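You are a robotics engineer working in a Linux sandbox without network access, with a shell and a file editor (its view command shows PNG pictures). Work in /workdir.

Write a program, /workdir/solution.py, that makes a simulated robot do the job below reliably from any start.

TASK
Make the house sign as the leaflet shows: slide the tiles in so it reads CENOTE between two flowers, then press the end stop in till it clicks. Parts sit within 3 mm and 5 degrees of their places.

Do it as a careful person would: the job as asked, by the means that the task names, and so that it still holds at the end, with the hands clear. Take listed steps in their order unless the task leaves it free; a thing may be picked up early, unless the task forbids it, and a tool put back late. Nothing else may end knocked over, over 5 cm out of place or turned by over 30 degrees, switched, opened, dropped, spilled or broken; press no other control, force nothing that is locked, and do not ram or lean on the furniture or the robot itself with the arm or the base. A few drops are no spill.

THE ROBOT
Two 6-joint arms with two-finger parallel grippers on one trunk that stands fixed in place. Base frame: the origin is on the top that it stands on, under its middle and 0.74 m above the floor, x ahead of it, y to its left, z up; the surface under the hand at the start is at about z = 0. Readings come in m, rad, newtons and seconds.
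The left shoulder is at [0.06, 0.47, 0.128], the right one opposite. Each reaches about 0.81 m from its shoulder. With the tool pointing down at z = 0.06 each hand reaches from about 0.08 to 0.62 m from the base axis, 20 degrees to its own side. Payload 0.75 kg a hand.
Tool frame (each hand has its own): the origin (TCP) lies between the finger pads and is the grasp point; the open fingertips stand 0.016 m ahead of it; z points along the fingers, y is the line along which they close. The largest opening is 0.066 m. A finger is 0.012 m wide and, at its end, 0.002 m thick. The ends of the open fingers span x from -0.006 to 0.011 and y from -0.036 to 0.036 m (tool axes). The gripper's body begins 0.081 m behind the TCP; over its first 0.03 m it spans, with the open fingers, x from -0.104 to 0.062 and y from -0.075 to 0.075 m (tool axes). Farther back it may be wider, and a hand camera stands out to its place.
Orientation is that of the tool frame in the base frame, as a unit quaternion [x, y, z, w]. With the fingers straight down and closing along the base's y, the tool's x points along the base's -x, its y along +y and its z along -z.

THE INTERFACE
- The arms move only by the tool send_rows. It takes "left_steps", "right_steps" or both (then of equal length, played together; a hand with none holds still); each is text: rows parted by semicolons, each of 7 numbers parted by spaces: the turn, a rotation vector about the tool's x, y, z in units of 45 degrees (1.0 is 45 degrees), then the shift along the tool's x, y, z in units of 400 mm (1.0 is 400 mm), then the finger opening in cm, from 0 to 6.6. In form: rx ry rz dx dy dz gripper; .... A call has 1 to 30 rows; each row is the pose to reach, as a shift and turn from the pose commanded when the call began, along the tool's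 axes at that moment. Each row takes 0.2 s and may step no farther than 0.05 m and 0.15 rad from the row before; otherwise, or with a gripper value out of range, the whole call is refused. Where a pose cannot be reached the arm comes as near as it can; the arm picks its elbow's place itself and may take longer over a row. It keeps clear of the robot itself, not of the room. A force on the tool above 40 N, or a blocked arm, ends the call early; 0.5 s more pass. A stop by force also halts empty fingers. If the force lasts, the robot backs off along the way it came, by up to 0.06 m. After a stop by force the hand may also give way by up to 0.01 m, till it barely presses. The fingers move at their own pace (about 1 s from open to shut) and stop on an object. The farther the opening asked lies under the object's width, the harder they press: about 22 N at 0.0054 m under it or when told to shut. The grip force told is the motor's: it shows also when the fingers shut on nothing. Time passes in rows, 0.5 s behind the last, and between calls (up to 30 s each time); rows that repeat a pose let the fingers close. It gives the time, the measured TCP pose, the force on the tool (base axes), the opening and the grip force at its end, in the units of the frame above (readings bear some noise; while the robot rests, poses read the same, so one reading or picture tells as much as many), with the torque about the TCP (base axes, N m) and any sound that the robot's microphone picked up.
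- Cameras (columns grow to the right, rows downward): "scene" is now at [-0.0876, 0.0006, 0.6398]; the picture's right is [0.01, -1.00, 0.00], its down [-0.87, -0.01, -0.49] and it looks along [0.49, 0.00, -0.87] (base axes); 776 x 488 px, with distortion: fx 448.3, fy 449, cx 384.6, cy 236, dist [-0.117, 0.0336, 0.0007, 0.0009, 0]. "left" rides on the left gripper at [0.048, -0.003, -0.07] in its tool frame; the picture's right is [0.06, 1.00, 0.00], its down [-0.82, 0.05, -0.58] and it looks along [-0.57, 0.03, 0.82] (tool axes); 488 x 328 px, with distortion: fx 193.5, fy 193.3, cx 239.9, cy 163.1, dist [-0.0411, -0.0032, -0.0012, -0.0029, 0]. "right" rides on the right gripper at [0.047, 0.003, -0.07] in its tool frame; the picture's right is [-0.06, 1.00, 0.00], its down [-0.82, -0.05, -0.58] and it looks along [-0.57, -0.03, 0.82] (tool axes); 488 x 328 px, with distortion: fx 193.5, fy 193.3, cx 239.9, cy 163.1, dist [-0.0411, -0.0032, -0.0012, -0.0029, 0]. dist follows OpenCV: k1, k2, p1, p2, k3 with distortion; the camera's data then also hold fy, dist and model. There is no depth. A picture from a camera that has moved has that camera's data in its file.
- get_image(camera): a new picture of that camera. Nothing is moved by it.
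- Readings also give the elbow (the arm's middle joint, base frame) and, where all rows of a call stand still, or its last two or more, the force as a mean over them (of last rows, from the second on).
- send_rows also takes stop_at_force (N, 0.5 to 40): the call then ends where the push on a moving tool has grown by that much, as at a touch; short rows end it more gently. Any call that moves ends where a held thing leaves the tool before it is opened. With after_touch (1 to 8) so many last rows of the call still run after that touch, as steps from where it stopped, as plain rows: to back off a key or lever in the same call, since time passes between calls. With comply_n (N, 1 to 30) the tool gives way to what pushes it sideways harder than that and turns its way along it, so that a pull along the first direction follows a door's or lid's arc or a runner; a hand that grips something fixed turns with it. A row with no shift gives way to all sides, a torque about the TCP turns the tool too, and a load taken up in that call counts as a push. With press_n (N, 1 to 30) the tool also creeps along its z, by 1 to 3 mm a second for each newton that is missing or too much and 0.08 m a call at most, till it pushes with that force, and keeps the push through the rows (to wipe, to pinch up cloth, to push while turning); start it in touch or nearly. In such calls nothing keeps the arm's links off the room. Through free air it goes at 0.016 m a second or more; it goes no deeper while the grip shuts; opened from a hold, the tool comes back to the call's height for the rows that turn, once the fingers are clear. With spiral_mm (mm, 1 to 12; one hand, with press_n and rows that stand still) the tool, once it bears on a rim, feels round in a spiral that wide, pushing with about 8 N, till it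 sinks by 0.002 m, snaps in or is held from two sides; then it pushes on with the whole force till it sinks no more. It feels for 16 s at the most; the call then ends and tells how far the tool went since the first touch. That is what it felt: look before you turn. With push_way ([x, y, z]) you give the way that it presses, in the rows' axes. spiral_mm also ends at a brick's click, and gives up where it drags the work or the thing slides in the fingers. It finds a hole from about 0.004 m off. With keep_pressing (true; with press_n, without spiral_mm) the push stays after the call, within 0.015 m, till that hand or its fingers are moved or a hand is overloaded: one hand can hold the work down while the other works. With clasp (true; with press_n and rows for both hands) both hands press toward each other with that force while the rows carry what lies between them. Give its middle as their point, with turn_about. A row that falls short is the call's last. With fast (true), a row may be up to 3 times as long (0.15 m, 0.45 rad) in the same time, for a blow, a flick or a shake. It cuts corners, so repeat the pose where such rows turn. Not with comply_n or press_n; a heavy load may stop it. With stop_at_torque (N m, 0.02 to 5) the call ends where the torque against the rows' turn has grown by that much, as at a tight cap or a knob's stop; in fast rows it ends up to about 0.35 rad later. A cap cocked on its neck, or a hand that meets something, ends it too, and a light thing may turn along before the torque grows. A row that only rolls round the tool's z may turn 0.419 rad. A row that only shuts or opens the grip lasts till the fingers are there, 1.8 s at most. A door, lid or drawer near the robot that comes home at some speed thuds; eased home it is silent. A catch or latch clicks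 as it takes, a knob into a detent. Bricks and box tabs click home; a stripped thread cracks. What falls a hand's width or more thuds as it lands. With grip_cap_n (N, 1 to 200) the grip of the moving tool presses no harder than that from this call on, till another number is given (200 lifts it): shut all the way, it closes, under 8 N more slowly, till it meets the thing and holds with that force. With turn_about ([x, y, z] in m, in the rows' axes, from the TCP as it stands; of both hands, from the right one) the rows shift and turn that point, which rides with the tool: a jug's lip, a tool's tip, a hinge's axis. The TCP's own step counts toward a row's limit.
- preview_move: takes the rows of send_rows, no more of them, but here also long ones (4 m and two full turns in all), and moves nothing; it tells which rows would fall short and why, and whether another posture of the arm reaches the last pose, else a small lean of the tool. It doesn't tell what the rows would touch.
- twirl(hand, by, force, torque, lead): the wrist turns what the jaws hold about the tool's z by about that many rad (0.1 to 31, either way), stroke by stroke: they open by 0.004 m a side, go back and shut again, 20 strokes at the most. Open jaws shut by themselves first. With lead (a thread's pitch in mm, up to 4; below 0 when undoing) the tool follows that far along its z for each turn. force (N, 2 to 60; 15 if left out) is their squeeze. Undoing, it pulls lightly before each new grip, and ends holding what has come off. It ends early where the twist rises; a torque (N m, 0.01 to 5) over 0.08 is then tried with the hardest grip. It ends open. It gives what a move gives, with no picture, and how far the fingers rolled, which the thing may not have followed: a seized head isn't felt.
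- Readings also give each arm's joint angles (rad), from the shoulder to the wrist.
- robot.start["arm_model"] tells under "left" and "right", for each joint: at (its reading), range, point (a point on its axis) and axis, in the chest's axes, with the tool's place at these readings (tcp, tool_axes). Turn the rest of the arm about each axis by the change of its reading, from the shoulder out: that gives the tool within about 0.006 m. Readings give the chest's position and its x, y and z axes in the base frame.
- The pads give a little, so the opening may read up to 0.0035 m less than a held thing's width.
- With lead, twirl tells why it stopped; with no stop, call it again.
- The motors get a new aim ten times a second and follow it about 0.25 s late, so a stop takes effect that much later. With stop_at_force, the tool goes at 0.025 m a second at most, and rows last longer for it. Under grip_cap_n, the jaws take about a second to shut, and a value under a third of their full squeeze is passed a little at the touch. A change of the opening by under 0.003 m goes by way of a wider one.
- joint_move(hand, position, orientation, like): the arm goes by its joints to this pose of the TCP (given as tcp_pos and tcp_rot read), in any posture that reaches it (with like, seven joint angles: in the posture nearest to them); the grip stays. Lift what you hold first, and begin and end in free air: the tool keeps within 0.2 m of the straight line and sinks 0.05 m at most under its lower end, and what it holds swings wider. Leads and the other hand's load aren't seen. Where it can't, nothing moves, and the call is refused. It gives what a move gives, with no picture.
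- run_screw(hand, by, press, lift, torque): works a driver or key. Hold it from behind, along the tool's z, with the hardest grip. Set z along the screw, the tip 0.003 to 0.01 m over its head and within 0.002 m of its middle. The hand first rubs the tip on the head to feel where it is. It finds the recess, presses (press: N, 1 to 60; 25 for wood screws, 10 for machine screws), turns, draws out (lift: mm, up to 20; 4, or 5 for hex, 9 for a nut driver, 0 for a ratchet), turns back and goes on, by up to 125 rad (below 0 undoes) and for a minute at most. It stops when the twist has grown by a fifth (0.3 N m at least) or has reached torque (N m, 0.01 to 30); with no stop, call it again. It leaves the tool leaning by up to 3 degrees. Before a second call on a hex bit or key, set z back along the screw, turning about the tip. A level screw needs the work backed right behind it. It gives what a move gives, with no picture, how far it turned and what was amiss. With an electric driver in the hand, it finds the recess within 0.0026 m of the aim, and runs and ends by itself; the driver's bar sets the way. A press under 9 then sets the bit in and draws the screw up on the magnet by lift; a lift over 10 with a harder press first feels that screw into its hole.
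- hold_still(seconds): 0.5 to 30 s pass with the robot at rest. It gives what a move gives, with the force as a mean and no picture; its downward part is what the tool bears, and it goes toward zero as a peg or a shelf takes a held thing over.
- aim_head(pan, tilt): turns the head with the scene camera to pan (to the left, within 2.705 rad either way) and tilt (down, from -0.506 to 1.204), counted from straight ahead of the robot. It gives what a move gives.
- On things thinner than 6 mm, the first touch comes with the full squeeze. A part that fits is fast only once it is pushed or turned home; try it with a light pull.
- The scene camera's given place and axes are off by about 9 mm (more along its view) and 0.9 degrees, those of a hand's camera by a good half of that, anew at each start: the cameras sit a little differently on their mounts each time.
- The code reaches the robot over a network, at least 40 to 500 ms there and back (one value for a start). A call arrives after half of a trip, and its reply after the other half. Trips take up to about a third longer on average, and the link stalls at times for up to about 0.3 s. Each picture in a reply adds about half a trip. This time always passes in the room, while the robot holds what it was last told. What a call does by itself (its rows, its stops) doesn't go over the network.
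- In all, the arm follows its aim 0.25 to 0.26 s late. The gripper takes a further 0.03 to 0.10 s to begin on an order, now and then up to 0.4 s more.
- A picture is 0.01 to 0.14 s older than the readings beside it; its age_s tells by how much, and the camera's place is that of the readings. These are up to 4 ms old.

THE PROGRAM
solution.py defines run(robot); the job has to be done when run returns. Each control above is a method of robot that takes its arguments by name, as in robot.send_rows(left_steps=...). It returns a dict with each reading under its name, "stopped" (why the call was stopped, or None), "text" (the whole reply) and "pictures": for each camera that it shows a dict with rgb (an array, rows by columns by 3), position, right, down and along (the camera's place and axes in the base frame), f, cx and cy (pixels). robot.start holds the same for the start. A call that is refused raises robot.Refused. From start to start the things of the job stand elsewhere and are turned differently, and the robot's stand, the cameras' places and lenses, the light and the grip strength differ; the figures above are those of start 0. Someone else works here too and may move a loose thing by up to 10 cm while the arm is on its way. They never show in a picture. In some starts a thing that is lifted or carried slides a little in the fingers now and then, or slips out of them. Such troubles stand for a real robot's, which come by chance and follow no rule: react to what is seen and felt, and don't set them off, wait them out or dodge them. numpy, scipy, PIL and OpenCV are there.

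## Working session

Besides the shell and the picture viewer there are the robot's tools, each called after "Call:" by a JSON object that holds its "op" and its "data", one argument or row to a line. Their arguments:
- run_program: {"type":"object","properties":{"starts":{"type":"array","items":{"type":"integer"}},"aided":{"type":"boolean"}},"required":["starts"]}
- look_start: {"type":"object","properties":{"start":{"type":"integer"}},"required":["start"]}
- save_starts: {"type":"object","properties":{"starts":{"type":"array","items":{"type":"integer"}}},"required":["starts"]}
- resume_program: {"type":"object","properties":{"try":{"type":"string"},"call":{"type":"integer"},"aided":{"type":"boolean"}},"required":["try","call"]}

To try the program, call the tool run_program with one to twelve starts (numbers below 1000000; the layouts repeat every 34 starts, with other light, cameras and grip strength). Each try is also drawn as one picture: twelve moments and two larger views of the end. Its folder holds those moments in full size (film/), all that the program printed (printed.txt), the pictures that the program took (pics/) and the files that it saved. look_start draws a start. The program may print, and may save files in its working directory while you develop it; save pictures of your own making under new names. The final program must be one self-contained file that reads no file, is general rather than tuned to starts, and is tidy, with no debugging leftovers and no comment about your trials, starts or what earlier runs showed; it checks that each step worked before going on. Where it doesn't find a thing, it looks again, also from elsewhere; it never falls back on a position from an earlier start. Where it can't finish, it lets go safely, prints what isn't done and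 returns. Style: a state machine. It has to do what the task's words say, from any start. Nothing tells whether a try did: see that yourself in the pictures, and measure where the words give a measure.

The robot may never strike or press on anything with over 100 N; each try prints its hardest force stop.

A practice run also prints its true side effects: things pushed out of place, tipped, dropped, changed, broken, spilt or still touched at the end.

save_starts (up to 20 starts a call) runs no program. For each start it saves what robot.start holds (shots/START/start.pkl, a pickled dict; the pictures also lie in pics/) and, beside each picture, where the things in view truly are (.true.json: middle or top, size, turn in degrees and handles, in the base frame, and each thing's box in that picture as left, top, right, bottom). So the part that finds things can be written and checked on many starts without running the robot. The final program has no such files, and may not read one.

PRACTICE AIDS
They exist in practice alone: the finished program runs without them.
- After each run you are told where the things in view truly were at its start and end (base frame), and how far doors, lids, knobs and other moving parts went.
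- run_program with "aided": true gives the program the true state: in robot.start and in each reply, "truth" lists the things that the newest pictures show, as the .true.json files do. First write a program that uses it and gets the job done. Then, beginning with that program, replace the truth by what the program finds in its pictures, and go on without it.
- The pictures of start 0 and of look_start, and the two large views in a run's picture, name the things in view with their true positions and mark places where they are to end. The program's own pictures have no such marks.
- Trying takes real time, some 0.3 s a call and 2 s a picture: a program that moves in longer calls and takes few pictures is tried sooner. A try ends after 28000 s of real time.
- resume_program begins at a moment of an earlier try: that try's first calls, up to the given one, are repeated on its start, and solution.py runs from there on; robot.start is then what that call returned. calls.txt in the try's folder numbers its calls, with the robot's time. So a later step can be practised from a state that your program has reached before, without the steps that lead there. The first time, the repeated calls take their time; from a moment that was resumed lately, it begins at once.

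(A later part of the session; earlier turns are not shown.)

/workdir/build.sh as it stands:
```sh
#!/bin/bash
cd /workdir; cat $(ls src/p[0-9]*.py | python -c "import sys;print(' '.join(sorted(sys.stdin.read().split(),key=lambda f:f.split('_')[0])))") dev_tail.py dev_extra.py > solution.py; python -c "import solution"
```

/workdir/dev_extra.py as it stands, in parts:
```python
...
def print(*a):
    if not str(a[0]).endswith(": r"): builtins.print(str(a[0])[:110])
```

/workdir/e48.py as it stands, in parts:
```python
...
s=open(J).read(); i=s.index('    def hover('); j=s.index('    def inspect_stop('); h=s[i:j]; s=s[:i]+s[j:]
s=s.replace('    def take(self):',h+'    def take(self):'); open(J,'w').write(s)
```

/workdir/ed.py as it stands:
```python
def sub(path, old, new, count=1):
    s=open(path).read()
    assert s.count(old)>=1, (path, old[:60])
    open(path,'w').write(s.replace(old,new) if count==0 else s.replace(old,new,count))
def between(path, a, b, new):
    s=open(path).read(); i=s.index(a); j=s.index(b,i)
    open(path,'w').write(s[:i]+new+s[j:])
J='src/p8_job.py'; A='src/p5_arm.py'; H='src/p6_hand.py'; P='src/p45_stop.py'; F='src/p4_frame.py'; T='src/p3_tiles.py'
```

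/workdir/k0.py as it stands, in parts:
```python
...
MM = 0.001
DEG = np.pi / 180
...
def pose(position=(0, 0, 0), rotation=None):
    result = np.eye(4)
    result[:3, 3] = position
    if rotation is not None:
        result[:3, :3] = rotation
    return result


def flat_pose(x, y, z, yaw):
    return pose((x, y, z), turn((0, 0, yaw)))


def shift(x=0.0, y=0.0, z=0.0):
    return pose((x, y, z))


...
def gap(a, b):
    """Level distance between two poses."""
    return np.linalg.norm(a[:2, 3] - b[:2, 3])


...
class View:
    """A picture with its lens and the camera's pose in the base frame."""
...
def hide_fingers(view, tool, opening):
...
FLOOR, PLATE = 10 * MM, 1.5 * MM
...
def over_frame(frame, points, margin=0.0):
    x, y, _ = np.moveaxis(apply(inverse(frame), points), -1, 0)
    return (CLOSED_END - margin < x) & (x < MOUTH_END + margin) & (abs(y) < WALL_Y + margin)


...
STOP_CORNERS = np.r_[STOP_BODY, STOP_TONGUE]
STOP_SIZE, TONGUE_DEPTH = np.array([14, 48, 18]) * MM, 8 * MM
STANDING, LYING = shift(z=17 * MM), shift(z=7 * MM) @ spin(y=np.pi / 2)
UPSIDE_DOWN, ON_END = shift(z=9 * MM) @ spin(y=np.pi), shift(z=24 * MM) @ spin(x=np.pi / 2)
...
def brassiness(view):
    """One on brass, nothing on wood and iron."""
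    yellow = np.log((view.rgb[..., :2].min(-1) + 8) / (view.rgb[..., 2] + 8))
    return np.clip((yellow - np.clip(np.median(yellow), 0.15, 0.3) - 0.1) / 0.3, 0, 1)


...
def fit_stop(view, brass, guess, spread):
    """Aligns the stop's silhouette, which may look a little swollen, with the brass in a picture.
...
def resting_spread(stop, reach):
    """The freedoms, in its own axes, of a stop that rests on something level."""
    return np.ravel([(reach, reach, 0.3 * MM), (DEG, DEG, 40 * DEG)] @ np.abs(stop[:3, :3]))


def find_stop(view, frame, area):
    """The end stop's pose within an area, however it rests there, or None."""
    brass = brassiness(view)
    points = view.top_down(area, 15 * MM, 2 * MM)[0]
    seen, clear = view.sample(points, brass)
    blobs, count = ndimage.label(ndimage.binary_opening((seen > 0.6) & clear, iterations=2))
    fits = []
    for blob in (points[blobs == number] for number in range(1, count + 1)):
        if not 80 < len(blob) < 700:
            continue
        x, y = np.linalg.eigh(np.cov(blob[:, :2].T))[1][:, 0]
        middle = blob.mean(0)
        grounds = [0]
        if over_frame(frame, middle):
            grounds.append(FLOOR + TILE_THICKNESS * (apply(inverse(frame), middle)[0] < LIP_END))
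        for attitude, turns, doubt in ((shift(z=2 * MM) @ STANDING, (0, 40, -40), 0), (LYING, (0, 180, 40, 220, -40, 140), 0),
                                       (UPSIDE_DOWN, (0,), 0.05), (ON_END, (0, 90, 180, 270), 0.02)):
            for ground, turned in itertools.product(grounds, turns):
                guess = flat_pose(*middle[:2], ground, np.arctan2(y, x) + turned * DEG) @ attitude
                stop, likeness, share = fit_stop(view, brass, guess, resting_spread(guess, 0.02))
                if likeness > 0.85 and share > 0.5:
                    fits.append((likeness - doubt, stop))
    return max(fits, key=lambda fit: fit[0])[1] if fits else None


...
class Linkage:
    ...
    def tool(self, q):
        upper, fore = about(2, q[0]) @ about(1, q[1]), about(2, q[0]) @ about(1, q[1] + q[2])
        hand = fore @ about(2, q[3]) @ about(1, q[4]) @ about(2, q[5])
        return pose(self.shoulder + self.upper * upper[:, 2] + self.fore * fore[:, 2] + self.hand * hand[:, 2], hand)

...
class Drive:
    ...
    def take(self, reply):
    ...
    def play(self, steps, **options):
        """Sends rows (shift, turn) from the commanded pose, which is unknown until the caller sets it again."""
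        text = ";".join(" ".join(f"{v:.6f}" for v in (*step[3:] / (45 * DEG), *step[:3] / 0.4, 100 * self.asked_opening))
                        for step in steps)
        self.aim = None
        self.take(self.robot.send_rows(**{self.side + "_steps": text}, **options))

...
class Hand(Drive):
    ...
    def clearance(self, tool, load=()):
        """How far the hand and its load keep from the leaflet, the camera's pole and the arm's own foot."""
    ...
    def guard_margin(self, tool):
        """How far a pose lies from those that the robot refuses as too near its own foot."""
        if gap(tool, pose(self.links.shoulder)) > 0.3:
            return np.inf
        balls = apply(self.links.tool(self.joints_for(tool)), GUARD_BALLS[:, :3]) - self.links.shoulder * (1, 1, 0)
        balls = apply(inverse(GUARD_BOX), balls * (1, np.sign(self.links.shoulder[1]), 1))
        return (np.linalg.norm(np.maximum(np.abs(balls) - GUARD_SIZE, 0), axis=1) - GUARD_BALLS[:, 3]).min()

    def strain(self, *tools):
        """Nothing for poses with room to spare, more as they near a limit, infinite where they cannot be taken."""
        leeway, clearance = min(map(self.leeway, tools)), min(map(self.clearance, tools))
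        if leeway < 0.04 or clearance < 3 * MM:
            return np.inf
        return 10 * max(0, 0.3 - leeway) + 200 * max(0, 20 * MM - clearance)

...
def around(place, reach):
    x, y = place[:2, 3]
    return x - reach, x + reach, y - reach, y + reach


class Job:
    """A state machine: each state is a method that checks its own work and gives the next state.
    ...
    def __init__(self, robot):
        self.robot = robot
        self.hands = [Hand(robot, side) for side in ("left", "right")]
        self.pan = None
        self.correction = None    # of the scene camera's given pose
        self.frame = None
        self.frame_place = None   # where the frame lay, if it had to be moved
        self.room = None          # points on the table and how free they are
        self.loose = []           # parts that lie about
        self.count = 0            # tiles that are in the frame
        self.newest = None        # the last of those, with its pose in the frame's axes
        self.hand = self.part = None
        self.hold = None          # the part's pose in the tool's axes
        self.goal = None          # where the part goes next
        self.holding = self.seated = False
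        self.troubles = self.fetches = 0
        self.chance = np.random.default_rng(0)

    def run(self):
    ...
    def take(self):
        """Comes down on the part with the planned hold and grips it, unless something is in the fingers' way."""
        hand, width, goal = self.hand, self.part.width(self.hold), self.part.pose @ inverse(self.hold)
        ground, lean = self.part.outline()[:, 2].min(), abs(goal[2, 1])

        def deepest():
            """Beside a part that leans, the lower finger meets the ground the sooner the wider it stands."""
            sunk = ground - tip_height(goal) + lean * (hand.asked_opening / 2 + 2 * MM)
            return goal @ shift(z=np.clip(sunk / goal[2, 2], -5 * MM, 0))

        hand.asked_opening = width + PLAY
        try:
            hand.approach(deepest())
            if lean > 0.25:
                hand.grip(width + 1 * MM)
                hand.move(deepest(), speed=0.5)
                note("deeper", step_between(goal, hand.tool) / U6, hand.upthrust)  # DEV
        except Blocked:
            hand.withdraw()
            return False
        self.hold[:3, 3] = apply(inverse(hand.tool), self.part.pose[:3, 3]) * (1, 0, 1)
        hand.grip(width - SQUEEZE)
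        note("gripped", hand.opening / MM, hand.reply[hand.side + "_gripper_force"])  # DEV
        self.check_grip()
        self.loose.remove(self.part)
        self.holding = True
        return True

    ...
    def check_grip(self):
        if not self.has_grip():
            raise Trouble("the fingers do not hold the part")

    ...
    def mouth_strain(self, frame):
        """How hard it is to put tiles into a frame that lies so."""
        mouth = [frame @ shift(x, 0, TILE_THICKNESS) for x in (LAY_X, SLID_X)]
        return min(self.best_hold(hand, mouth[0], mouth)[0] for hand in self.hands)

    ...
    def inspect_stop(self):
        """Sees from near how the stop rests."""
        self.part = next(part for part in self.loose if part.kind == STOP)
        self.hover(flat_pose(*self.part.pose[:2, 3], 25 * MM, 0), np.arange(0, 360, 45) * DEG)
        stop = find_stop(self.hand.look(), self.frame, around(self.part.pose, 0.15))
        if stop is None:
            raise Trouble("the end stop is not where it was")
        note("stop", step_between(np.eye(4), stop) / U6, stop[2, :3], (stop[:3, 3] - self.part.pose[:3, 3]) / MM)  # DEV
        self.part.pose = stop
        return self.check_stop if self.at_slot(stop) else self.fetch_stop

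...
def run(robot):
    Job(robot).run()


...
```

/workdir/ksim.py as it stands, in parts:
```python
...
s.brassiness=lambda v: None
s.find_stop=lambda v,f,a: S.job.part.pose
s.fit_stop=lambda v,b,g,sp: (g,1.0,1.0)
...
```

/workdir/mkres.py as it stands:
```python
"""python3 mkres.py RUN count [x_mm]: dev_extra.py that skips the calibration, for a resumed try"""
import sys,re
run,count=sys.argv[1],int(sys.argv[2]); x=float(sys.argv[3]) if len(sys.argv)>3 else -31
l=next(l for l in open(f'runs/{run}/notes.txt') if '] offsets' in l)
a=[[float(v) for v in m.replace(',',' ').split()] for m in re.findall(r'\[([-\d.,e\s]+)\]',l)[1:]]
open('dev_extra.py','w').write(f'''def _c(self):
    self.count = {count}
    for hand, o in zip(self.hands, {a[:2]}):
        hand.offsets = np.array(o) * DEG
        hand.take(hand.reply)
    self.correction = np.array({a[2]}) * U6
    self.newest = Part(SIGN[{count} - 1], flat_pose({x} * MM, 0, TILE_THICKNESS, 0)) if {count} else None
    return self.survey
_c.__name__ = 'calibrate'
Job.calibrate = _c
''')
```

View /workdir/v/m.png

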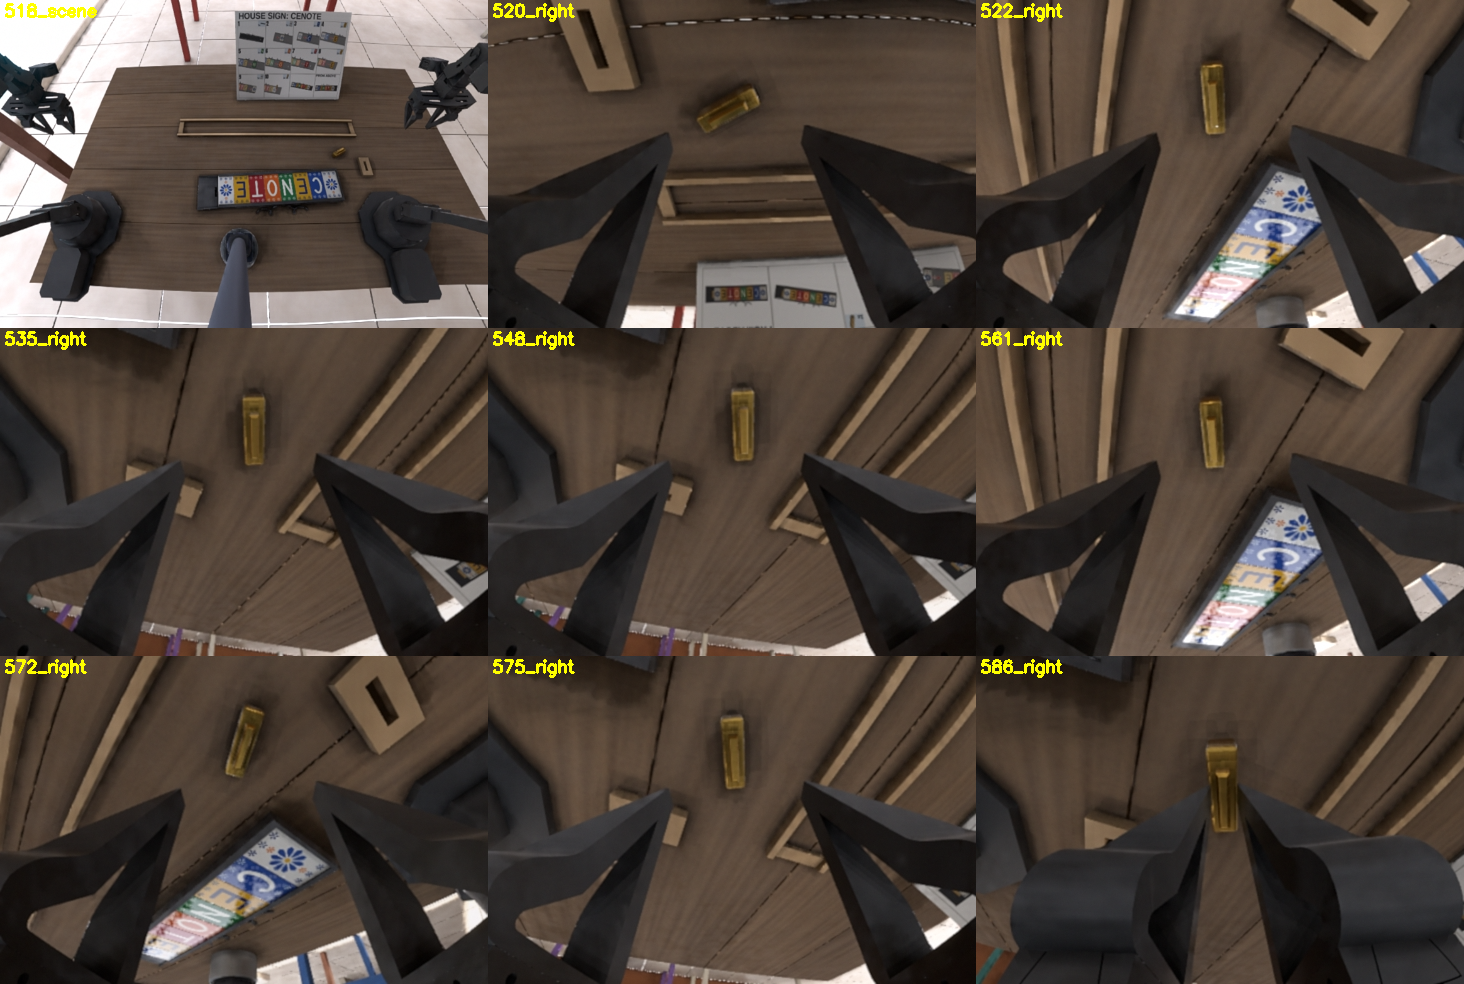

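```bash
cd /workdir && cat > t52.py <<'EOF'
"""likeness of each attitude in the inspect view, and in the next view of the same stop"""
import os; os.environ['OMP_NUM_THREADS']=os.environ['OPENBLAS_NUM_THREADS']='1'
import pickle,numpy as np,sys,re,glob
from multiprocessing import Pool
np.set_printoptions(precision=3,suppress=True,linewidth=200)
import k0 as s
from k0 import *
def load(log,v):
    view=s.View(list(log[v['n']-1][2]['pictures'].values())[0]); view.pose=v['pose']
    if v['side']!='scene': s.hide_fingers(view,v['tool'],v['opening'])
    return view
def one(run):
    out=[]
    lines=open(run+'/notes.txt').read().split('\n')
    start,log=pickle.load(open(run+'/log.pkl','rb')); V={v['n']:v for v in pickle.load(open(run+'/views.pkl','rb'))}
    for i,l in enumerate(lines):
        m=re.match(r'\[(\d+)\] stop \[',l)
        if not m: continue
        nx=next((re.match(r'\[(\d+)\] again',k) for k in lines[i+1:i+5] if re.match(r'\[(\d+)\] again',k)),None)
        if not nx: continue
        a,b=V[int(m[1])],V[int(nx[1])]; va,vb=load(log,a),load(log,b); ba,bb=brassiness(va),brassiness(vb)
        found=b['part']; 
        long=found[:3,1] if abs(found[2,1])<0.5 else found[:3,2]
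        yaw=np.arctan2(long[1],long[0])-np.pi/2
        ground=0 if not over_frame(a['frame'],found[:3,3]) else FLOOR
        res=[]
        for att,turns in ((shift(z=2*MM)@STANDING,(0,)),(LYING,(0,180)),(UPSIDE_DOWN,(0,))):
            best=None
            for t in turns:
                g=flat_pose(*found[:2,3],ground,yaw+t*DEG)@att
                st,l1,_=fit_stop(va,ba,g,resting_spread(g,0.02))
                st2,l2,_=fit_stop(vb,bb,st,resting_spread(st,0.02))
                r=(l1,l2,gap(st,st2)*1000)
                if best is None or l1>best[0]: best=r
            res.append(best)
        out.append('%s %s %s base %3.0f  '%(run[5:],m[1],'SLU'[0 if found[2,2]>0.9 else 2 if found[2,2]<-0.9 else 1],np.linalg.norm(va.pose[:3,3]-vb.pose[:3,3])*1000)+' | '.join('%.3f %.3f %4.1f'%r for r in res))
    return out
if __name__=='__main__':
    for o in Pool(2).map(one,sorted(sum((glob.glob('runs/'+p) for p in sys.argv[1:]),[])),1):
        for l in o: print(l)
EOF
python3 t52.py '033*' '031*' '028*'
```

```text
028_start47987 347 S base   5  0.982 0.979  0.2 | 0.744 0.751  0.8 | 0.985 0.982  0.4
028_start49008 323 S base  24  0.987 0.975  0.4 | 0.753 0.744  2.0 | 0.990 0.996  1.3
028_start50029 299 S base  15  0.985 0.968  0.5 | 0.753 0.733  2.1 | 0.977 0.971  1.8
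028_start51050 351 S base  42  0.989 0.972  0.9 | 0.775 0.753  4.6 | 0.985 0.994  3.3
028_start53092 374 S base  63  0.986 0.989  0.9 | 0.769 0.743  7.1 | 0.986 0.984  5.6
028_start54113 357 S base   5  0.988 0.990  0.5 | 0.765 0.757  0.7 | 0.989 0.989  0.4
028_start54113 378 S base  75  0.990 0.990  0.7 | 0.745 0.748  2.4 | 0.989 0.991  4.7
028_start55134 352 S base   6  0.962 0.986  2.1 | 0.772 0.750  1.4 | 0.991 0.993  1.6
028_start56155 391 S base   7  0.989 0.988  0.7 | 0.766 0.765  0.7 | 0.988 0.987  0.9
028_start57176 345 L base  92  0.828 0.839  7.5 | 0.972 0.987  0.5 | 0.888 0.910  0.4
028_start57176 366 S base  57  0.994 0.975  1.2 | 0.801 0.753  3.4 | 0.985 0.988  2.8
028_start58197 363 S base  62  0.983 0.989  1.7 | 0.775 0.708  4.5 | 0.978 0.984  2.9
028_start59218 356 S base  12  0.984 0.988  0.0 | 0.742 0.731  1.2 | 0.976 0.978  0.7
028_start59218 377 S base  96  0.991 0.985  0.2 | 0.743 0.741  3.0 | 0.988 0.996  5.7
031_start100 402 S base  23  0.977 0.996  1.9 | 0.755 0.804  2.2 | 0.928 0.992  2.0
031_start100 418 S base  44  0.976 0.993  1.1 | 0.768 0.746  2.6 | 0.954 0.984  2.5
031_start100 438 S base   3  0.971 0.981  3.0 | 0.756 0.757  3.1 | 0.984 0.988  2.9
031_start103 396 S base   6  0.966 0.985  1.6 | 0.771 0.753  1.0 | 0.987 0.988  0.9
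031_start103 412 S base   9  0.991 0.987  0.7 | 0.759 0.753  1.5 | 0.992 0.993  1.2
031_start106 374 S base  49  0.989 0.988  0.8 | 0.770 0.753  1.9 | 0.969 0.985  2.1
031_start106 391 S base  76  0.977 0.955  0.4 | 0.751 0.763  1.3 | 0.994 0.978  4.4
031_start109 415 S base  48  0.981 0.984  1.5 | 0.771 0.749  3.1 | 0.962 0.994  3.2
031_start109 433 L base 111  0.845 0.558 14.9 | 0.917 0.651  1.5 | 0.881 0.582  1.9
031_start109 437 L base 110  0.791 0.598 18.7 | 0.912 0.669  2.8 | 0.855 0.625  3.2
031_start109 441 L base  82  0.813 0.958  8.4 | 0.918 0.877  1.3 | 0.872 0.988  2.4
031_start109 462 S base  62  0.991 0.987  1.6 | 0.789 0.741  2.8 | 0.984 0.984  2.2
031_start115 488 S base   7  0.971 0.974  0.1 | 0.733 0.732  0.2 | 0.968 0.964  0.2
031_start115 505 S base   7  0.968 0.972  0.6 | 0.748 0.744  0.5 | 0.985 0.990  0.5
031_start118 411 S base  33  0.993 0.983  0.6 | 0.762 0.753  3.1 | 0.991 0.994  2.2
031_start118 429 S base  67  0.994 0.990  1.3 | 0.759 0.750  1.6 | 0.989 0.990  2.6
031_start121 490 S base   6  0.983 0.979  0.3 | 0.758 0.762  0.3 | 0.988 0.986  0.2
031_start121 508 S base  39  0.975 0.979  1.3 | 0.757 0.740  4.4 | 0.935 0.981  4.4
031_start121 529 S base  88  0.985 0.967  0.7 | 0.751 0.776  1.5 | 0.986 0.991  4.2
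033_start124 376 L base  93  0.823 0.846  7.8 | 0.966 0.982  0.7 | 0.879 0.918  1.1
033_start124 393 L base  88  0.826 0.852  8.4 | 0.976 0.990  1.8 | 0.880 0.916  2.1
033_start124 414 S base  43  0.981 0.982  1.4 | 0.811 0.754  2.9 | 0.975 0.983  2.7
033_start127 460 L base  85  0.803 0.861  6.2 | 0.978 0.975  1.6 | 0.870 0.914  1.1
033_start127 476 S base  83  0.968 0.970  7.0 | 0.788 0.774  4.4 | 0.972 0.987  2.4
033_start127 489 S base  48  0.966 0.943  4.4 | 0.801 0.782  2.6 | 0.973 0.980  1.9
033_start127 502 S base  69  0.984 0.942  5.3 | 0.812 0.779  2.6 | 0.987 0.980  2.1
033_start127 515 S base  58  0.981 0.969  5.1 | 0.815 0.774  1.2 | 0.986 0.990  1.9
033_start127 528 S base  78  0.979 0.951  4.6 | 0.781 0.788  3.4 | 0.990 0.986  1.2
033_start127 551 S base  23  0.936 0.946  0.9 | 0.792 0.773  0.8 | 0.978 0.985  0.5
033_start127 661 L base 167  0.800 0.935 21.3 | 0.974 0.974  4.4 | 0.865 0.897  6.3
033_start127 683 S base  37  0.969 0.989  1.7 | 0.754 0.736  2.6 | 0.988 0.988  2.2
033_start130 401 S base  10  0.959 0.963  0.7 | 0.769 0.760  0.2 | 0.986 0.990  0.2
033_start130 418 S base  14  0.983 0.976  0.7 | 0.745 0.739  1.2 | 0.985 0.986  0.8
033_start130 439 S base  90  0.988 0.977  0.7 | 0.735 0.754  2.1 | 0.985 0.996  4.5
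033_start133 359 S base   4  0.976 0.987  0.5 | 0.804 0.817  1.1 | 0.960 0.979  0.7
033_start133 376 S base  78  0.972 0.991  3.1 | 0.756 0.729  3.3 | 0.952 0.989  2.6
033_start136 416 S base   8  0.990 0.988  0.4 | 0.775 0.774  0.9 | 0.987 0.986  0.9
033_start136 433 S base   7  0.976 0.973  0.3 | 0.758 0.756  0.2 | 0.990 0.989  0.3
033_start139 448 S base  56  0.986 0.997  0.4 | 0.745 0.751  5.2 | 0.980 0.963  4.2
033_start139 465 S base  42  0.991 0.985  1.8 | 0.753 0.737  1.8 | 0.989 0.987  3.3
033_start142 466 S base   6  0.982 0.985  0.3 | 0.777 0.767  0.7 | 0.983 0.988  0.5
033_start142 484 L base 190  0.677 0.869  9.0 | 0.748 0.632 23.1 | 0.709 0.850 24.7
033_start142 489 L base 108  0.719 0.834  9.1 | 0.788 0.605  7.1 | 0.745 0.890  2.4
033_start142 510 S base  12  0.991 0.986  0.5 | 0.751 0.740  1.6 | 0.982 0.981  1.4
033_start145 386 L base  23  0.852 0.837  1.8 | 0.975 0.979  1.2 | 0.896 0.883  0.9
033_start145 397 L base  22  0.854 0.836  1.7 | 0.975 0.980  1.3 | 0.897 0.883  1.0
033_start145 408 L base  53  0.825 0.830  4.0 | 0.989 0.982  1.5 | 0.880 0.882  2.1
033_start145 418 L base  70  0.813 0.839  4.1 | 0.989 0.983  1.0 | 0.870 0.886  0.1
033_start145 429 L base  55  0.825 0.839  3.5 | 0.989 0.982  1.3 | 0.879 0.889  1.7
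033_start145 447 L base  54  0.845 0.849  2.8 | 0.989 0.976  0.6 | 0.898 0.893  0.9
033_start145 470 L base  80  0.798 0.836  6.1 | 0.975 0.987  1.1 | 0.844 0.907  2.2
033_start145 491 S base 106  0.983 0.973  2.0 | 0.810 0.751  5.3 | 0.977 0.983  5.1
```

```bash
cd /workdir && cat > t53.py <<'EOF'
import pickle,numpy as np,sys,re,glob
np.set_printoptions(precision=2,suppress=True,linewidth=200)
import k0 as s
from k0 import *
run='runs/033_start145'
start,log=pickle.load(open(run+'/log.pkl','rb'))
class R: pass
r=R(); r.start=start; h=Hand(r,'right')
l=next(l for l in open(run+'/notes.txt') if '] offsets' in l); print(l)
off=np.array([float(v) for v in re.findall(r'\[([-\d.,e\s]+)\]',l)[2].replace(',',' ').split()])*DEG
for n in (388,389,390,401,411,422,431,432,433,434,435,436):
    name,k,rep=log[n-1]
    if name!='send_rows': continue
    h.offsets=np.zeros(6); h.take(rep); print(n,h.read[:3,3]*1000,h.read[:3,2],h.read[:3,0],'q',h.q,'margin %.1f'%(h.guard_margin(h.read)*1000),'clear %.1f'%(h.clearance(h.links.tool(h.q+off))*1000),'body' in rep['text'])
EOF
python3 t53.py; ls *.py | tr '\n' ' '; grep -l "GUARD\|guard" *.py
```

```text
[33] offsets [array([ 1.51, -0.64,  0.89, -5.23, -0.7 ,  1.53]), array([-0.61,  0.01,  0.45,  0.58,  0.91, -2.  ])] [ -3.     3.33 -17.27  -0.22   0.92  -0.26]

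388 [ 209.1 -324.5   50.8] [ 0.61 -0.19 -0.77] [ 0.72 -0.28  0.64] q [ 1.43 -0.03  2.47 -0.84  1.02 -0.79] margin 13.3 clear 8.6 False
390 [ 217.  -327.2   40.1] [ 0.62 -0.17 -0.77] [ 0.73 -0.25  0.64] q [ 1.38 -0.    2.5  -0.91  0.94 -0.78] margin 9.5 clear 4.9 True
401 [ 214.4 -327.3   42.4] [ 0.62 -0.16 -0.77] [ 0.73 -0.25  0.64] q [ 1.4  -0.02  2.5  -0.89  0.96 -0.78] margin 8.6 clear 4.0 True
411 [ 213.2 -327.3   44.2] [ 0.62 -0.16 -0.77] [ 0.72 -0.25  0.64] q [ 1.41 -0.02  2.5  -0.89  0.97 -0.78] margin 8.5 clear 3.9 True
422 [ 216.6 -327.6   39.7] [ 0.61 -0.16 -0.77] [ 0.73 -0.25  0.63] q [ 1.38 -0.01  2.51 -0.91  0.94 -0.78] margin 8.7 clear 4.0 True
432 [ 219.6 -328.3   36.5] [ 0.62 -0.18 -0.77] [ 0.73 -0.25  0.64] q [ 1.37  0.02  2.5  -0.92  0.93 -0.77] margin 9.3 clear 4.6 False
433 [ 226.2 -329.8   29.4] [ 0.62 -0.18 -0.77] [ 0.73 -0.25  0.64] q [ 1.33  0.05  2.51 -0.97  0.89 -0.74] margin 9.7 clear 5.1 False
434 [ 230.2 -330.7   24.2] [ 0.61 -0.18 -0.77] [ 0.73 -0.25  0.64] q [ 1.31  0.08  2.51 -1.    0.87 -0.72] margin 10.2 clear 5.7 False
435 [ 232.1 -332.6   21.1] [ 0.61 -0.18 -0.77] [ 0.73 -0.25  0.64] q [ 1.29  0.09  2.52 -1.02  0.85 -0.71] margin 9.1 clear 4.6 False
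436 [ 235.1 -334.1   15.8] [ 0.61 -0.18 -0.77] [ 0.73 -0.25  0.64] q [ 1.27  0.11  2.52 -1.05  0.82 -0.69] margin 9.0 clear 4.6 False
V.py a2.py a3.py a4.py a5.py ana.py ba.py cam.py dev_extra.py dev_log.py dev_probe.py dev_release.py dev_stop_only.py dev_stop_pics.py dev_tail.py e1.py e10.py e2.py e3.py e30.py e31.py e32.py e4.py e40.py e41.py e42.py e43.py e44.py e45.py e46.py e47.py e48.py e49.py e5.py e50.py e51.py e6.py e7.py e8.py e9.py ed.py final_v1.py final_v2.py final_v3.py fr1.py fr2.py fr3.py k0.py k1.py kin.py ksim.py lay.py lg.py mkres.py mkworlds.py mont.py mv.py mv2.py mv3.py solution.py stats.py t1.py t10.py t11.py t12.py t13.py t14.py t15.py t16.py t17.py t18.py t19.py t2.py t20.py t21.py t22.py t23.py t24.py t25.py t26.py t27.py t28.py t29.py t3.py t30.py t31.py t32.py t33.py t34.py t35.py t36.py t37.py t38.py t39.py t4.py t40.py t41.py t42.py t43.py t44.py t45.py t46.py t47.py t48.py t49.py t5.py t50.py t51.py t52.py t53.py t6.py t7.py t8.py t9.py vs.py vw.py xlib.py e5.py
final_v1.py
final_v2.py
final_v3.py
k0.py
k1.py
ksim.py
solution.py
t37.py
t53.py
```

```bash
cd /workdir && cat > e52.py <<'EOF'
from ed import *
sub(H, "clearance < 3 * MM:", "clearance < 7 * MM:")
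sub(P, '''STOP_SIZE, TONGUE_DEPTH = np.array([14, 48, 18]) * MM, 8 * MM''', '''STOP_SIZE, TONGUE_DEPTH, TONGUE_THICKNESS = np.array([14, 48, 18]) * MM, 8 * MM, 5.5 * MM''')
sub(P, '''def find_stop(view, frame, area):
    """The end stop's pose within an area, however it rests there, or None."""''', '''def find_stop(view, frame, area, capsized=False):
    """The end stop's pose within an area, however it rests there, or None.

    From above it looks the same upside down as upright, so it is taken to be upright unless it is known to be capsized.
    """''')
sub(P, "(UPSIDE_DOWN, (0,), 0.05)", "(UPSIDE_DOWN, (0,), -0.04 if capsized else 0.05)")
sub(J, '''        self.holding = self.seated = False
''', '''        self.holding = self.seated = False
        self.felt_tongue = False  # whether the last grip closed on the stop's tongue
''')
sub(J, '''        self.check_grip()
        self.loose.remove(self.part)
''', '''        self.felt_tongue = abs(hand.opening - TONGUE_THICKNESS) < 0.8 * MM
        self.check_grip()
        self.loose.remove(self.part)
''')
sub(J, "around(self.part.pose, 0.15))", "around(self.part.pose, 0.15), self.felt_tongue)")
EOF
cp k0.py k1.py; python3 e52.py && : > dev_extra.py && ./build.sh && cp solution.py k0.py && cat > t54.py <<'EOF'
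import pickle,numpy as np,k0,k1
W=pickle.load(open('worlds.pkl','rb'))
class R: pass
for n,w in (W.items() if isinstance(W,dict) else enumerate(W)):
    out=[]
    for s in (k1,k0):
        r=R(); r.start=w['start']; j=s.Job(r); j.frame=w['frame']
        for h,o in zip(j.hands,w['offsets']): h.offsets=o; h.leaflet=w['leaflet']
        out.append(j.mouth_strain(j.frame))
    print(n,'%.1f %.1f'%tuple(out),end=' | ')
EOF
python3 t54.py; echo; python3 ksim.py k0.py 0 136 l | tail; python3 ksim.py k0.py 0 68 s | tail -5;  python3 ksim.py k0.py 0 34 u | tail -8
```

```text
11 0.1 0.1 | 13 0.1 0.1 | 14 0.2 0.2 | 16 1.8 1.8 | 18 0.2 0.2 | 19 0.2 0.2 | 21 0.1 0.1 | 23 0.2 0.2 | 24 0.2 0.2 | 26 0.1 0.1 | 9 0.1 0.1 | 20 0.1 0.1 | 0 0.2 0.2 | 1 0.1 0.1 | 2 0.2 0.2 | 3 0.1 0.1 | 4 0.2 0.2 | 5 0.2 0.2 | 6 0.2 0.2 | 7 0.1 0.1 | 8 0.1 0.1 | 10 0.1 0.1 | 12 0.1 0.1 | 29 0.2 0.2 | 15 0.2 0.2 | 17 0.2 0.2 | 22 0.2 0.2 | 25 0.2 0.2 | 27 0.2 0.2 | 28 0.0 0.0 | 30 0.2 0.2 | 31 0.1 0.1 | 32 0.1 0.1 | 33 0.1 0.1 | multiprocessing.pool.RemoteTraceback: 
"""
Traceback (most recent call last):
  File "/workdir/ksim.py", line 52, in case
    name=state.__name__; state=state()
                               ~~~~~^^
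  File "/workdir/k0.py", line 1820, in inspect_stop
    stop = find_stop(self.hand.look(), self.frame, around(self.part.pose, 0.15), self.felt_tongue)
TypeError: <lambda>() takes 3 positional arguments but 4 were given
"""

The above exception was the direct cause of the following exception:

Traceback (most recent call last):
  File "/workdir/ksim.py", line 57, in <module>
    R=Pool(2).map(case,range(int(sys.argv[2]),int(sys.argv[2])+int(sys.argv[3])),1)
TypeError: <lambda>() takes 3 positional arguments but 4 were given
multiprocessing.pool.RemoteTraceback: 
"""
Traceback (most recent call last):
  File "/workdir/ksim.py", line 52, in case
    name=state.__name__; state=state()
                               ~~~~~^^
  File "/workdir/k0.py", line 1820, in inspect_stop
    stop = find_stop(self.hand.look(), self.frame, around(self.part.pose, 0.15), self.felt_tongue)
TypeError: <lambda>() takes 3 positional arguments but 4 were given
"""

The above exception was the direct cause of the following exception:

Traceback (most recent call last):
  File "/workdir/ksim.py", line 57, in <module>
    R=Pool(2).map(case,range(int(sys.argv[2]),int(sys.argv[2])+int(sys.argv[3])),1)
TypeError: <lambda>() takes 3 positional arguments but 4 were given
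multiprocessing.pool.RemoteTraceback: 
"""
Traceback (most recent call last):
  File "/workdir/ksim.py", line 52, in case
    name=state.__name__; state=state()
                               ~~~~~^^
  File "/workdir/k0.py", line 1820, in inspect_stop
    stop = find_stop(self.hand.look(), self.frame, around(self.part.pose, 0.15), self.felt_tongue)
TypeError: <lambda>() takes 3 positional arguments but 4 were given
"""

The above exception was the direct cause of the following exception:

Traceback (most recent call last):
  File "/workdir/ksim.py", line 57, in <module>
    R=Pool(2).map(case,range(int(sys.argv[2]),int(sys.argv[2])+int(sys.argv[3])),1)
TypeError: <lambda>() takes 3 positional arguments but 4 were given
```

```bash
cd /workdir && sed -i 's/^s.find_stop=lambda v,f,a:/s.find_stop=lambda v,f,a,c=0:/' ksim.py; (python3 ksim.py k0.py 0 102 l | tail -5; python3 ksim.py k0.py 0 34 s | tail -4;  python3 ksim.py k0.py 0 34 u | tail -8) 2>&1 | cut -c1-260; grep -n "474\b\|^ *47[0-9]" runs/033_start127/calls.txt | head
```

```text
ok 102 of 102 cost [ 8.01 12.1  12.98 16.1 ] legs [ 0  0 43 56  3] leeway [0.02 0.24 0.35] clear [ 9.82 19.12 39.78] low [ 3.04 15.87 15.87] time 4.999087279918147
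ok 34 of 34 cost [0.3  0.8  4.57 5.8 ] legs [ 0 22 12] leeway [0.18 0.33 0.58] clear [15.91 22.75 57.36] low [58.14 75.96 86.5 ] time 2.5377258833716896
19 fetch_stop: 'end stop' does not get to its place [ 217. -340.] [] lee 0.36 clear 13
20 fetch_stop: 'end stop' does not get to its place [ 313. -264.] [] lee 0.53 clear 83
24 fetch_stop: 'end stop' does not get to its place [ 231. -318.] [] lee 0.40 clear 26
25 fetch_stop: 'end stop' does not get to its place [ 317. -387.] [] lee 0.46 clear 87
27 ok [ 468. -453.] [(20.4, 'r', 1, 140, (300, -459, 7)), (8.7, 'r', 1, 50, (352, 0, 17)), (0.4, 'l', 2, 0, (214, 93, 19))] lee 0.05 clear 24
30 fetch_stop: 'end stop' does not get to its place [ 310. -320.] [] lee 0.51 clear 84
31 fetch_stop: 'end stop' does not get to its place [ 199. -263.] [] lee 0.27 clear 26
ok 26 of 34 cost [17.4  18.25 22.75 33.  ] legs [ 0  0  0 23  3] leeway [0.04 0.06 0.3 ] clear [ 8.41  9.07 29.25] low [3.04 5.87 5.87] time 15.944703508825864
203:203 474.1 s send_rows
470:470 1078.3 s get_image
471:471 1081.5 s send_rows
472:472 1082.5 s send_rows
473:473 1086.1 s send_rows
474:474 1086.1 s get_image
475:475 1103.0 s send_rows
476:476 1103.1 s get_image
477:477 1111.2 s send_rows
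478:478 1111.2 s get_image
```

```bash
cd /workdir && python3 mkres.py 033_start127 8 -33 && ./build.sh && cat dev_extra.py
```

```text
def _c(self):
    self.count = 8
    for hand, o in zip(self.hands, [[-1.26, 0.25, -0.17, 1.65, -1.18, 0.07], [-2.27, -0.54, 1.04, 4.37, 1.66, -0.7]]):
        hand.offsets = np.array(o) * DEG
        hand.take(hand.reply)
    self.correction = np.array([0.03, 4.93, -14.78, 0.43, 0.57, 0.95]) * U6
    self.newest = Part(SIGN[8 - 1], flat_pose(-33.0 * MM, 0, TILE_THICKNESS, 0)) if 8 else None
    return self.survey
_c.__name__ = 'calibrate'
Job.calibrate = _c
```

Call:
{"op": "resume_program", "data": {
  "try": "033_start127",
  "call": 474,
  "aided": true
}}

```text
start 127: the program ran to its end; ended at 1487 s after 166 calls; force stops 0; side effects: none; picture: runs/034_start127/film.png
truly, at the start (base frame, m): iron sign frame middle [0.161, -0.096, 0.01], turned 93.0 degrees; flower tile middle [0.429, -0.207, 0.015], turned -90.0 degrees; letter tile middle [0.405, 0.023, 0.016], turned -90.0 degrees; letter tile middle [0.405, -0.38, 0.016], turned 90.0 degrees; letter tile middle [0.531, 0.063, 0.004], turned -89.0 degrees; letter tile middle [0.402, -0.142, 0.016], turned -92.0 degrees; letter tile middle [0.405, 0.1, 0.016], turned 90.0 degrees; letter tile middle [0.403, -0.045, 0.016], turned -88.0 degrees; flower tile middle [0.462, -0.301, 0.012], turned -84.0 degrees; end stop middle [0.244, -0.386, 0.007], turned 62.0 degrees; leaflet middle [0.639, -0.193, 0.133], turned -89.0 degrees
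truly, at the end (base frame, m): iron sign frame middle [0.161, -0.096, 0.01], turned 93.0 degrees; flower tile middle [0.184, -0.293, 0.014], turned 93.0 degrees; letter tile middle [0.182, -0.245, 0.014], turned 93.0 degrees; letter tile middle [0.179, -0.197, 0.014], turned 93.0 degrees; letter tile middle [0.177, -0.149, 0.014], turned 93.0 degrees; letter tile middle [0.174, -0.101, 0.014], turned 93.0 degrees; letter tile middle [0.171, -0.053, 0.014], turned 93.0 degrees; letter tile middle [0.169, -0.005, 0.014], turned 93.0 degrees; flower tile middle [0.167, 0.043, 0.014], turned 93.0 degrees; end stop middle [0.165, 0.076, 0.015], turned 93.0 degrees
fetch_stop: the fingers do not hold the part
Done: the sign reads CENOTE between two flowers and the end stop has clicked home.
```

```bash
cd /workdir && grep -v "in line\|stage\|frame {\|^$\|held stop" runs/034_start127/notes.txt | cut -c1-170 | head -130
```

```text
[0] == prepare 0 None None
[6] right mount 0.93 [-2.31  3.69  2.21 -0.06  0.31 -0.06]
[13] left mount 0.87 [ 4.52 -2.01  4.06  0.22  0.19 -0.23]
[14] == calibrate 0 None 1104.00
[14] == survey 8 None 1104.00
[17] survey 8 [164.47  77.96  10.46   0.     0.    91.71] 
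end stop [ 284.87 -341.66   19.01   -0.06    0.17 -156.89]
[17] == choose 8 None 1106.80
[17] == inspect_stop 8 None 1106.80
[19] stop [ 286.9  -347.47   18.95   -0.69   -0.63 -153.43] [0.01 0.01 1.  ] [ 2.03 -5.81 -0.06]
[19] == fetch_stop 8 right 1126.60
[19] plan stop 0.87 right 2 0.00 2 [164.47  77.96  19.46   0.     0.   -88.29]
[21] again 0.9600349 [-4.23  5.07 -0.17  0.21 -0.7  -0.38]
[26] grasp miss [0.17 0.38 0.59] -0.20
[27] gripped 5.40 7.20
[27] TROUBLE the fingers do not hold the part
[27] == recover 8 right 1144.20
[28] == survey 8 right 1145.50
[30] survey 8 [164.54  77.88  10.41   0.     0.    91.72] 
end stop [ 284.47 -341.7    19.01   -0.28    0.19 -154.87]
[30] == choose 8 right 1151.30
[30] == inspect_stop 8 right 1151.30
[32] stop [ 289.36 -347.77    8.98  175.16   41.13    0.67] [ 0.01  0.   -1.  ] [  4.89  -6.07 -10.03]
[32] == fetch_stop 8 right 1169.50
[32] == free_part 8 right 1169.50
[37] dragged [  6.47 -24.15   0.  ] [ 13.58 -23.26   7.93] 13.90
[39] == survey 8 right 1186.90
[41] survey 8 [164.52  77.86  10.48   0.     0.    91.67] 
end stop [ 296.32 -367.32   19.     -0.04    0.05 -154.44]
[41] == choose 8 right 1189.90
[41] == inspect_stop 8 right 1189.90
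[43] stop [ 301.31 -373.74    8.94  175.02   41.23    0.25] [ 0.  0. -1.] [  5.    -6.42 -10.06]
[43] == fetch_stop 8 right 1208.60
[43] == free_part 8 right 1208.60
[48] dragged [ 6.47 24.15  0.  ] [ 9.93 27.43  8.02] 11.00
[50] == survey 8 right 1225.80
[52] survey 8 [164.55  78.    10.53   0.     0.    91.64] 
end stop [ 306.16 -339.46   19.01   -0.09    0.16 -154.84]
[52] == choose 8 right 1229.00
[52] == inspect_stop 8 right 1229.00
[54] stop [ 311.44 -344.82    8.99 -174.59  -43.01   -0.97] [ 0.01 -0.   -1.  ] [  5.28  -5.36 -10.02]
[54] == fetch_stop 8 right 1247.50
[54] == free_part 8 right 1247.50
[59] dragged [-12.5  -21.65   0.  ] [-11.41 -21.03   8.71] 10.10
[61] == survey 8 right 1265.00
[63] survey 8 [164.53  77.88  10.45   0.     0.    91.74] 
end stop [ 300.98 -367.6     6.99  -19.6    88.41   19.79]
[63] == choose 8 right 1267.90
[63] == inspect_stop 8 right 1267.90
[65] stop [ 299.39 -367.52    7.02  -21.49   87.74   21.27] [-1.   -0.    0.01] [-1.6   0.08  0.03]
[65] == fetch_stop 8 right 1285.70
[65] plan stop 13.49 right 1 90.00 8 [300.     0.     7.   -46.72  80.93  46.72]
[67] again 0.9922051 [ 0.05 -1.04  0.13 -0.14 -0.22  0.1 ]
[72] grasp miss [ 0.43 -0.13  0.35] 1.20
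[73] gripped 46.90 26.00
[75] held 0.99814934 [ 0.32 -0.17  1.09  0.22  0.14  0.09]
[75] == rest_stop 8 right 1302.40
[77] held 0.99690634 [ 0.4  -0.14  0.14  0.09  0.13  0.03]
[81] down [ 1.02 -0.2   0.41 -0.12 -0.04 -0.04]
[83] == inspect_stop 8 right 1316.70
[85] stop [300.47  -0.92   6.99 -48.02  80.05  48.08] [-1.   -0.    0.01] [ 0.3  -1.07  0.81]
[85] == fetch_stop 8 right 1319.60
[85] plan stop 13.56 right 1 90.00 8 [300.     0.     7.   -46.72  80.93  46.72]
[87] again 0.9904424 [ 0.01  0.67 -0.37  1.34  0.23  0.03]
[92] grasp miss [-0.52  0.12 -0.41] -2.10
[93] gripped 46.70 26.30
[95] held 0.9973984 [ 0.46 -0.12  1.16  0.22  0.14  0.06]
[95] == rest_stop 8 right 1339.20
[97] held 0.99728507 [0.32 0.   0.13 0.12 0.14 0.01]
[101] down [ 0.52  0.24  0.59 -0.22 -0.1   0.02]
[104] == inspect_stop 8 right 1352.80
[107] stop [301.2    0.44   6.9  -46.67  81.73  46.46] [-1.    0.   -0.01] [ 0.03 -0.44 -0.3 ]
[107] == fetch_stop 8 left 1362.00
[107] plan stop 10.30 left 1 50.00 21 [300.   0.  17.  -0.  -0. -90.]
[109] again 0.9911103 [-0.09 -1.82  1.23 -0.41 -0.7   0.14]
[114] grasp miss [ 0.25 -0.93  0.29] -2.00
[115] gripped 46.90 27.40
[117] held 0.99252737 [-0.88 -0.14  0.24  0.25  0.07 -0.04]
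[117] == rest_stop 8 left 1384.10
[120] held 0.9928193 [-0.65  0.03 -0.13 -0.12  0.11  0.05]
[124] down [-0.12 -0.25 -2.36 -0.05 -0.08 -0.07]
[126] == inspect_stop 8 left 1402.30
[129] stop [295.98  -2.79  18.92  -0.17  -0.25 -90.68] [0. 0. 1.] [-3.97 -3.    4.38]
[129] == fetch_stop 8 right 1412.20
[129] plan stop 1.34 left 2 0.00 1 [164.53  77.88  19.45   0.     0.    91.74]
[133] again 0.97323024 [ 1.4   2.79 -0.1  -0.02  0.13 -0.81]
[138] grasp miss [ 0.62  0.22 -1.82] -1.80
[139] grasp miss [-0.1  -0.51  1.48] -1.80
[140] grasp miss [0.93 0.66 0.25] 0.30
[141] gripped 13.10 25.40
[143] held 0.9886367 [-0.06  0.8  -0.19  7.47 -0.01  0.07]
[143] == insert_stop 8 left 1449.20
[146] held 0.9943343 [0. 0. 0. 0. 0. 0.]
[146] landmark 0.88 [-1.7   1.07  0.84  0.    0.    0.61]
[148] held 0.99302715 [0. 0. 0. 0. 0. 0.]
[148] refined [ 0.15 -0.13  0.11  0.    0.   -0.04]
[148] above [ 0.44 -0.21 12.13 -0.13 -0.15  0.23]
[150] down [-0.04 -0.24  3.42  0.02  0.17 -0.06]
[153] == check_stop 8 left 1466.60
[156] landmark 0.70 [-0.6   0.12  1.55  0.    0.    0.18]
[156] check 0.97544754 [ 0.14 -1.55  0.73 -0.01 -0.35 -0.23] False
[156] == press_stop 8 left 1469.30
[159] pressed 0.00 0.36 [-0.43  0.26 18.37] [2.8, -8.2, 1.6] False
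[160] TEXT None ['heard: snap']
[160] pressed 3.00 -0.64 [-0.44  0.07 17.37] [2.1, -7.4, 7.8] True
[161] == check_stop 8 left 1479.00
[165] landmark 0.71 [ 0.68 -0.25  1.44  0.    0.    0.21]
[165] check 0.97364146 [-0.21 -1.3   0.82  0.   -0.3  -0.25] True
[165] == restore_frame 8 left 1482.20
[165] == finish 8 left 1482.20
[166] == report 8 left 1486.60
```

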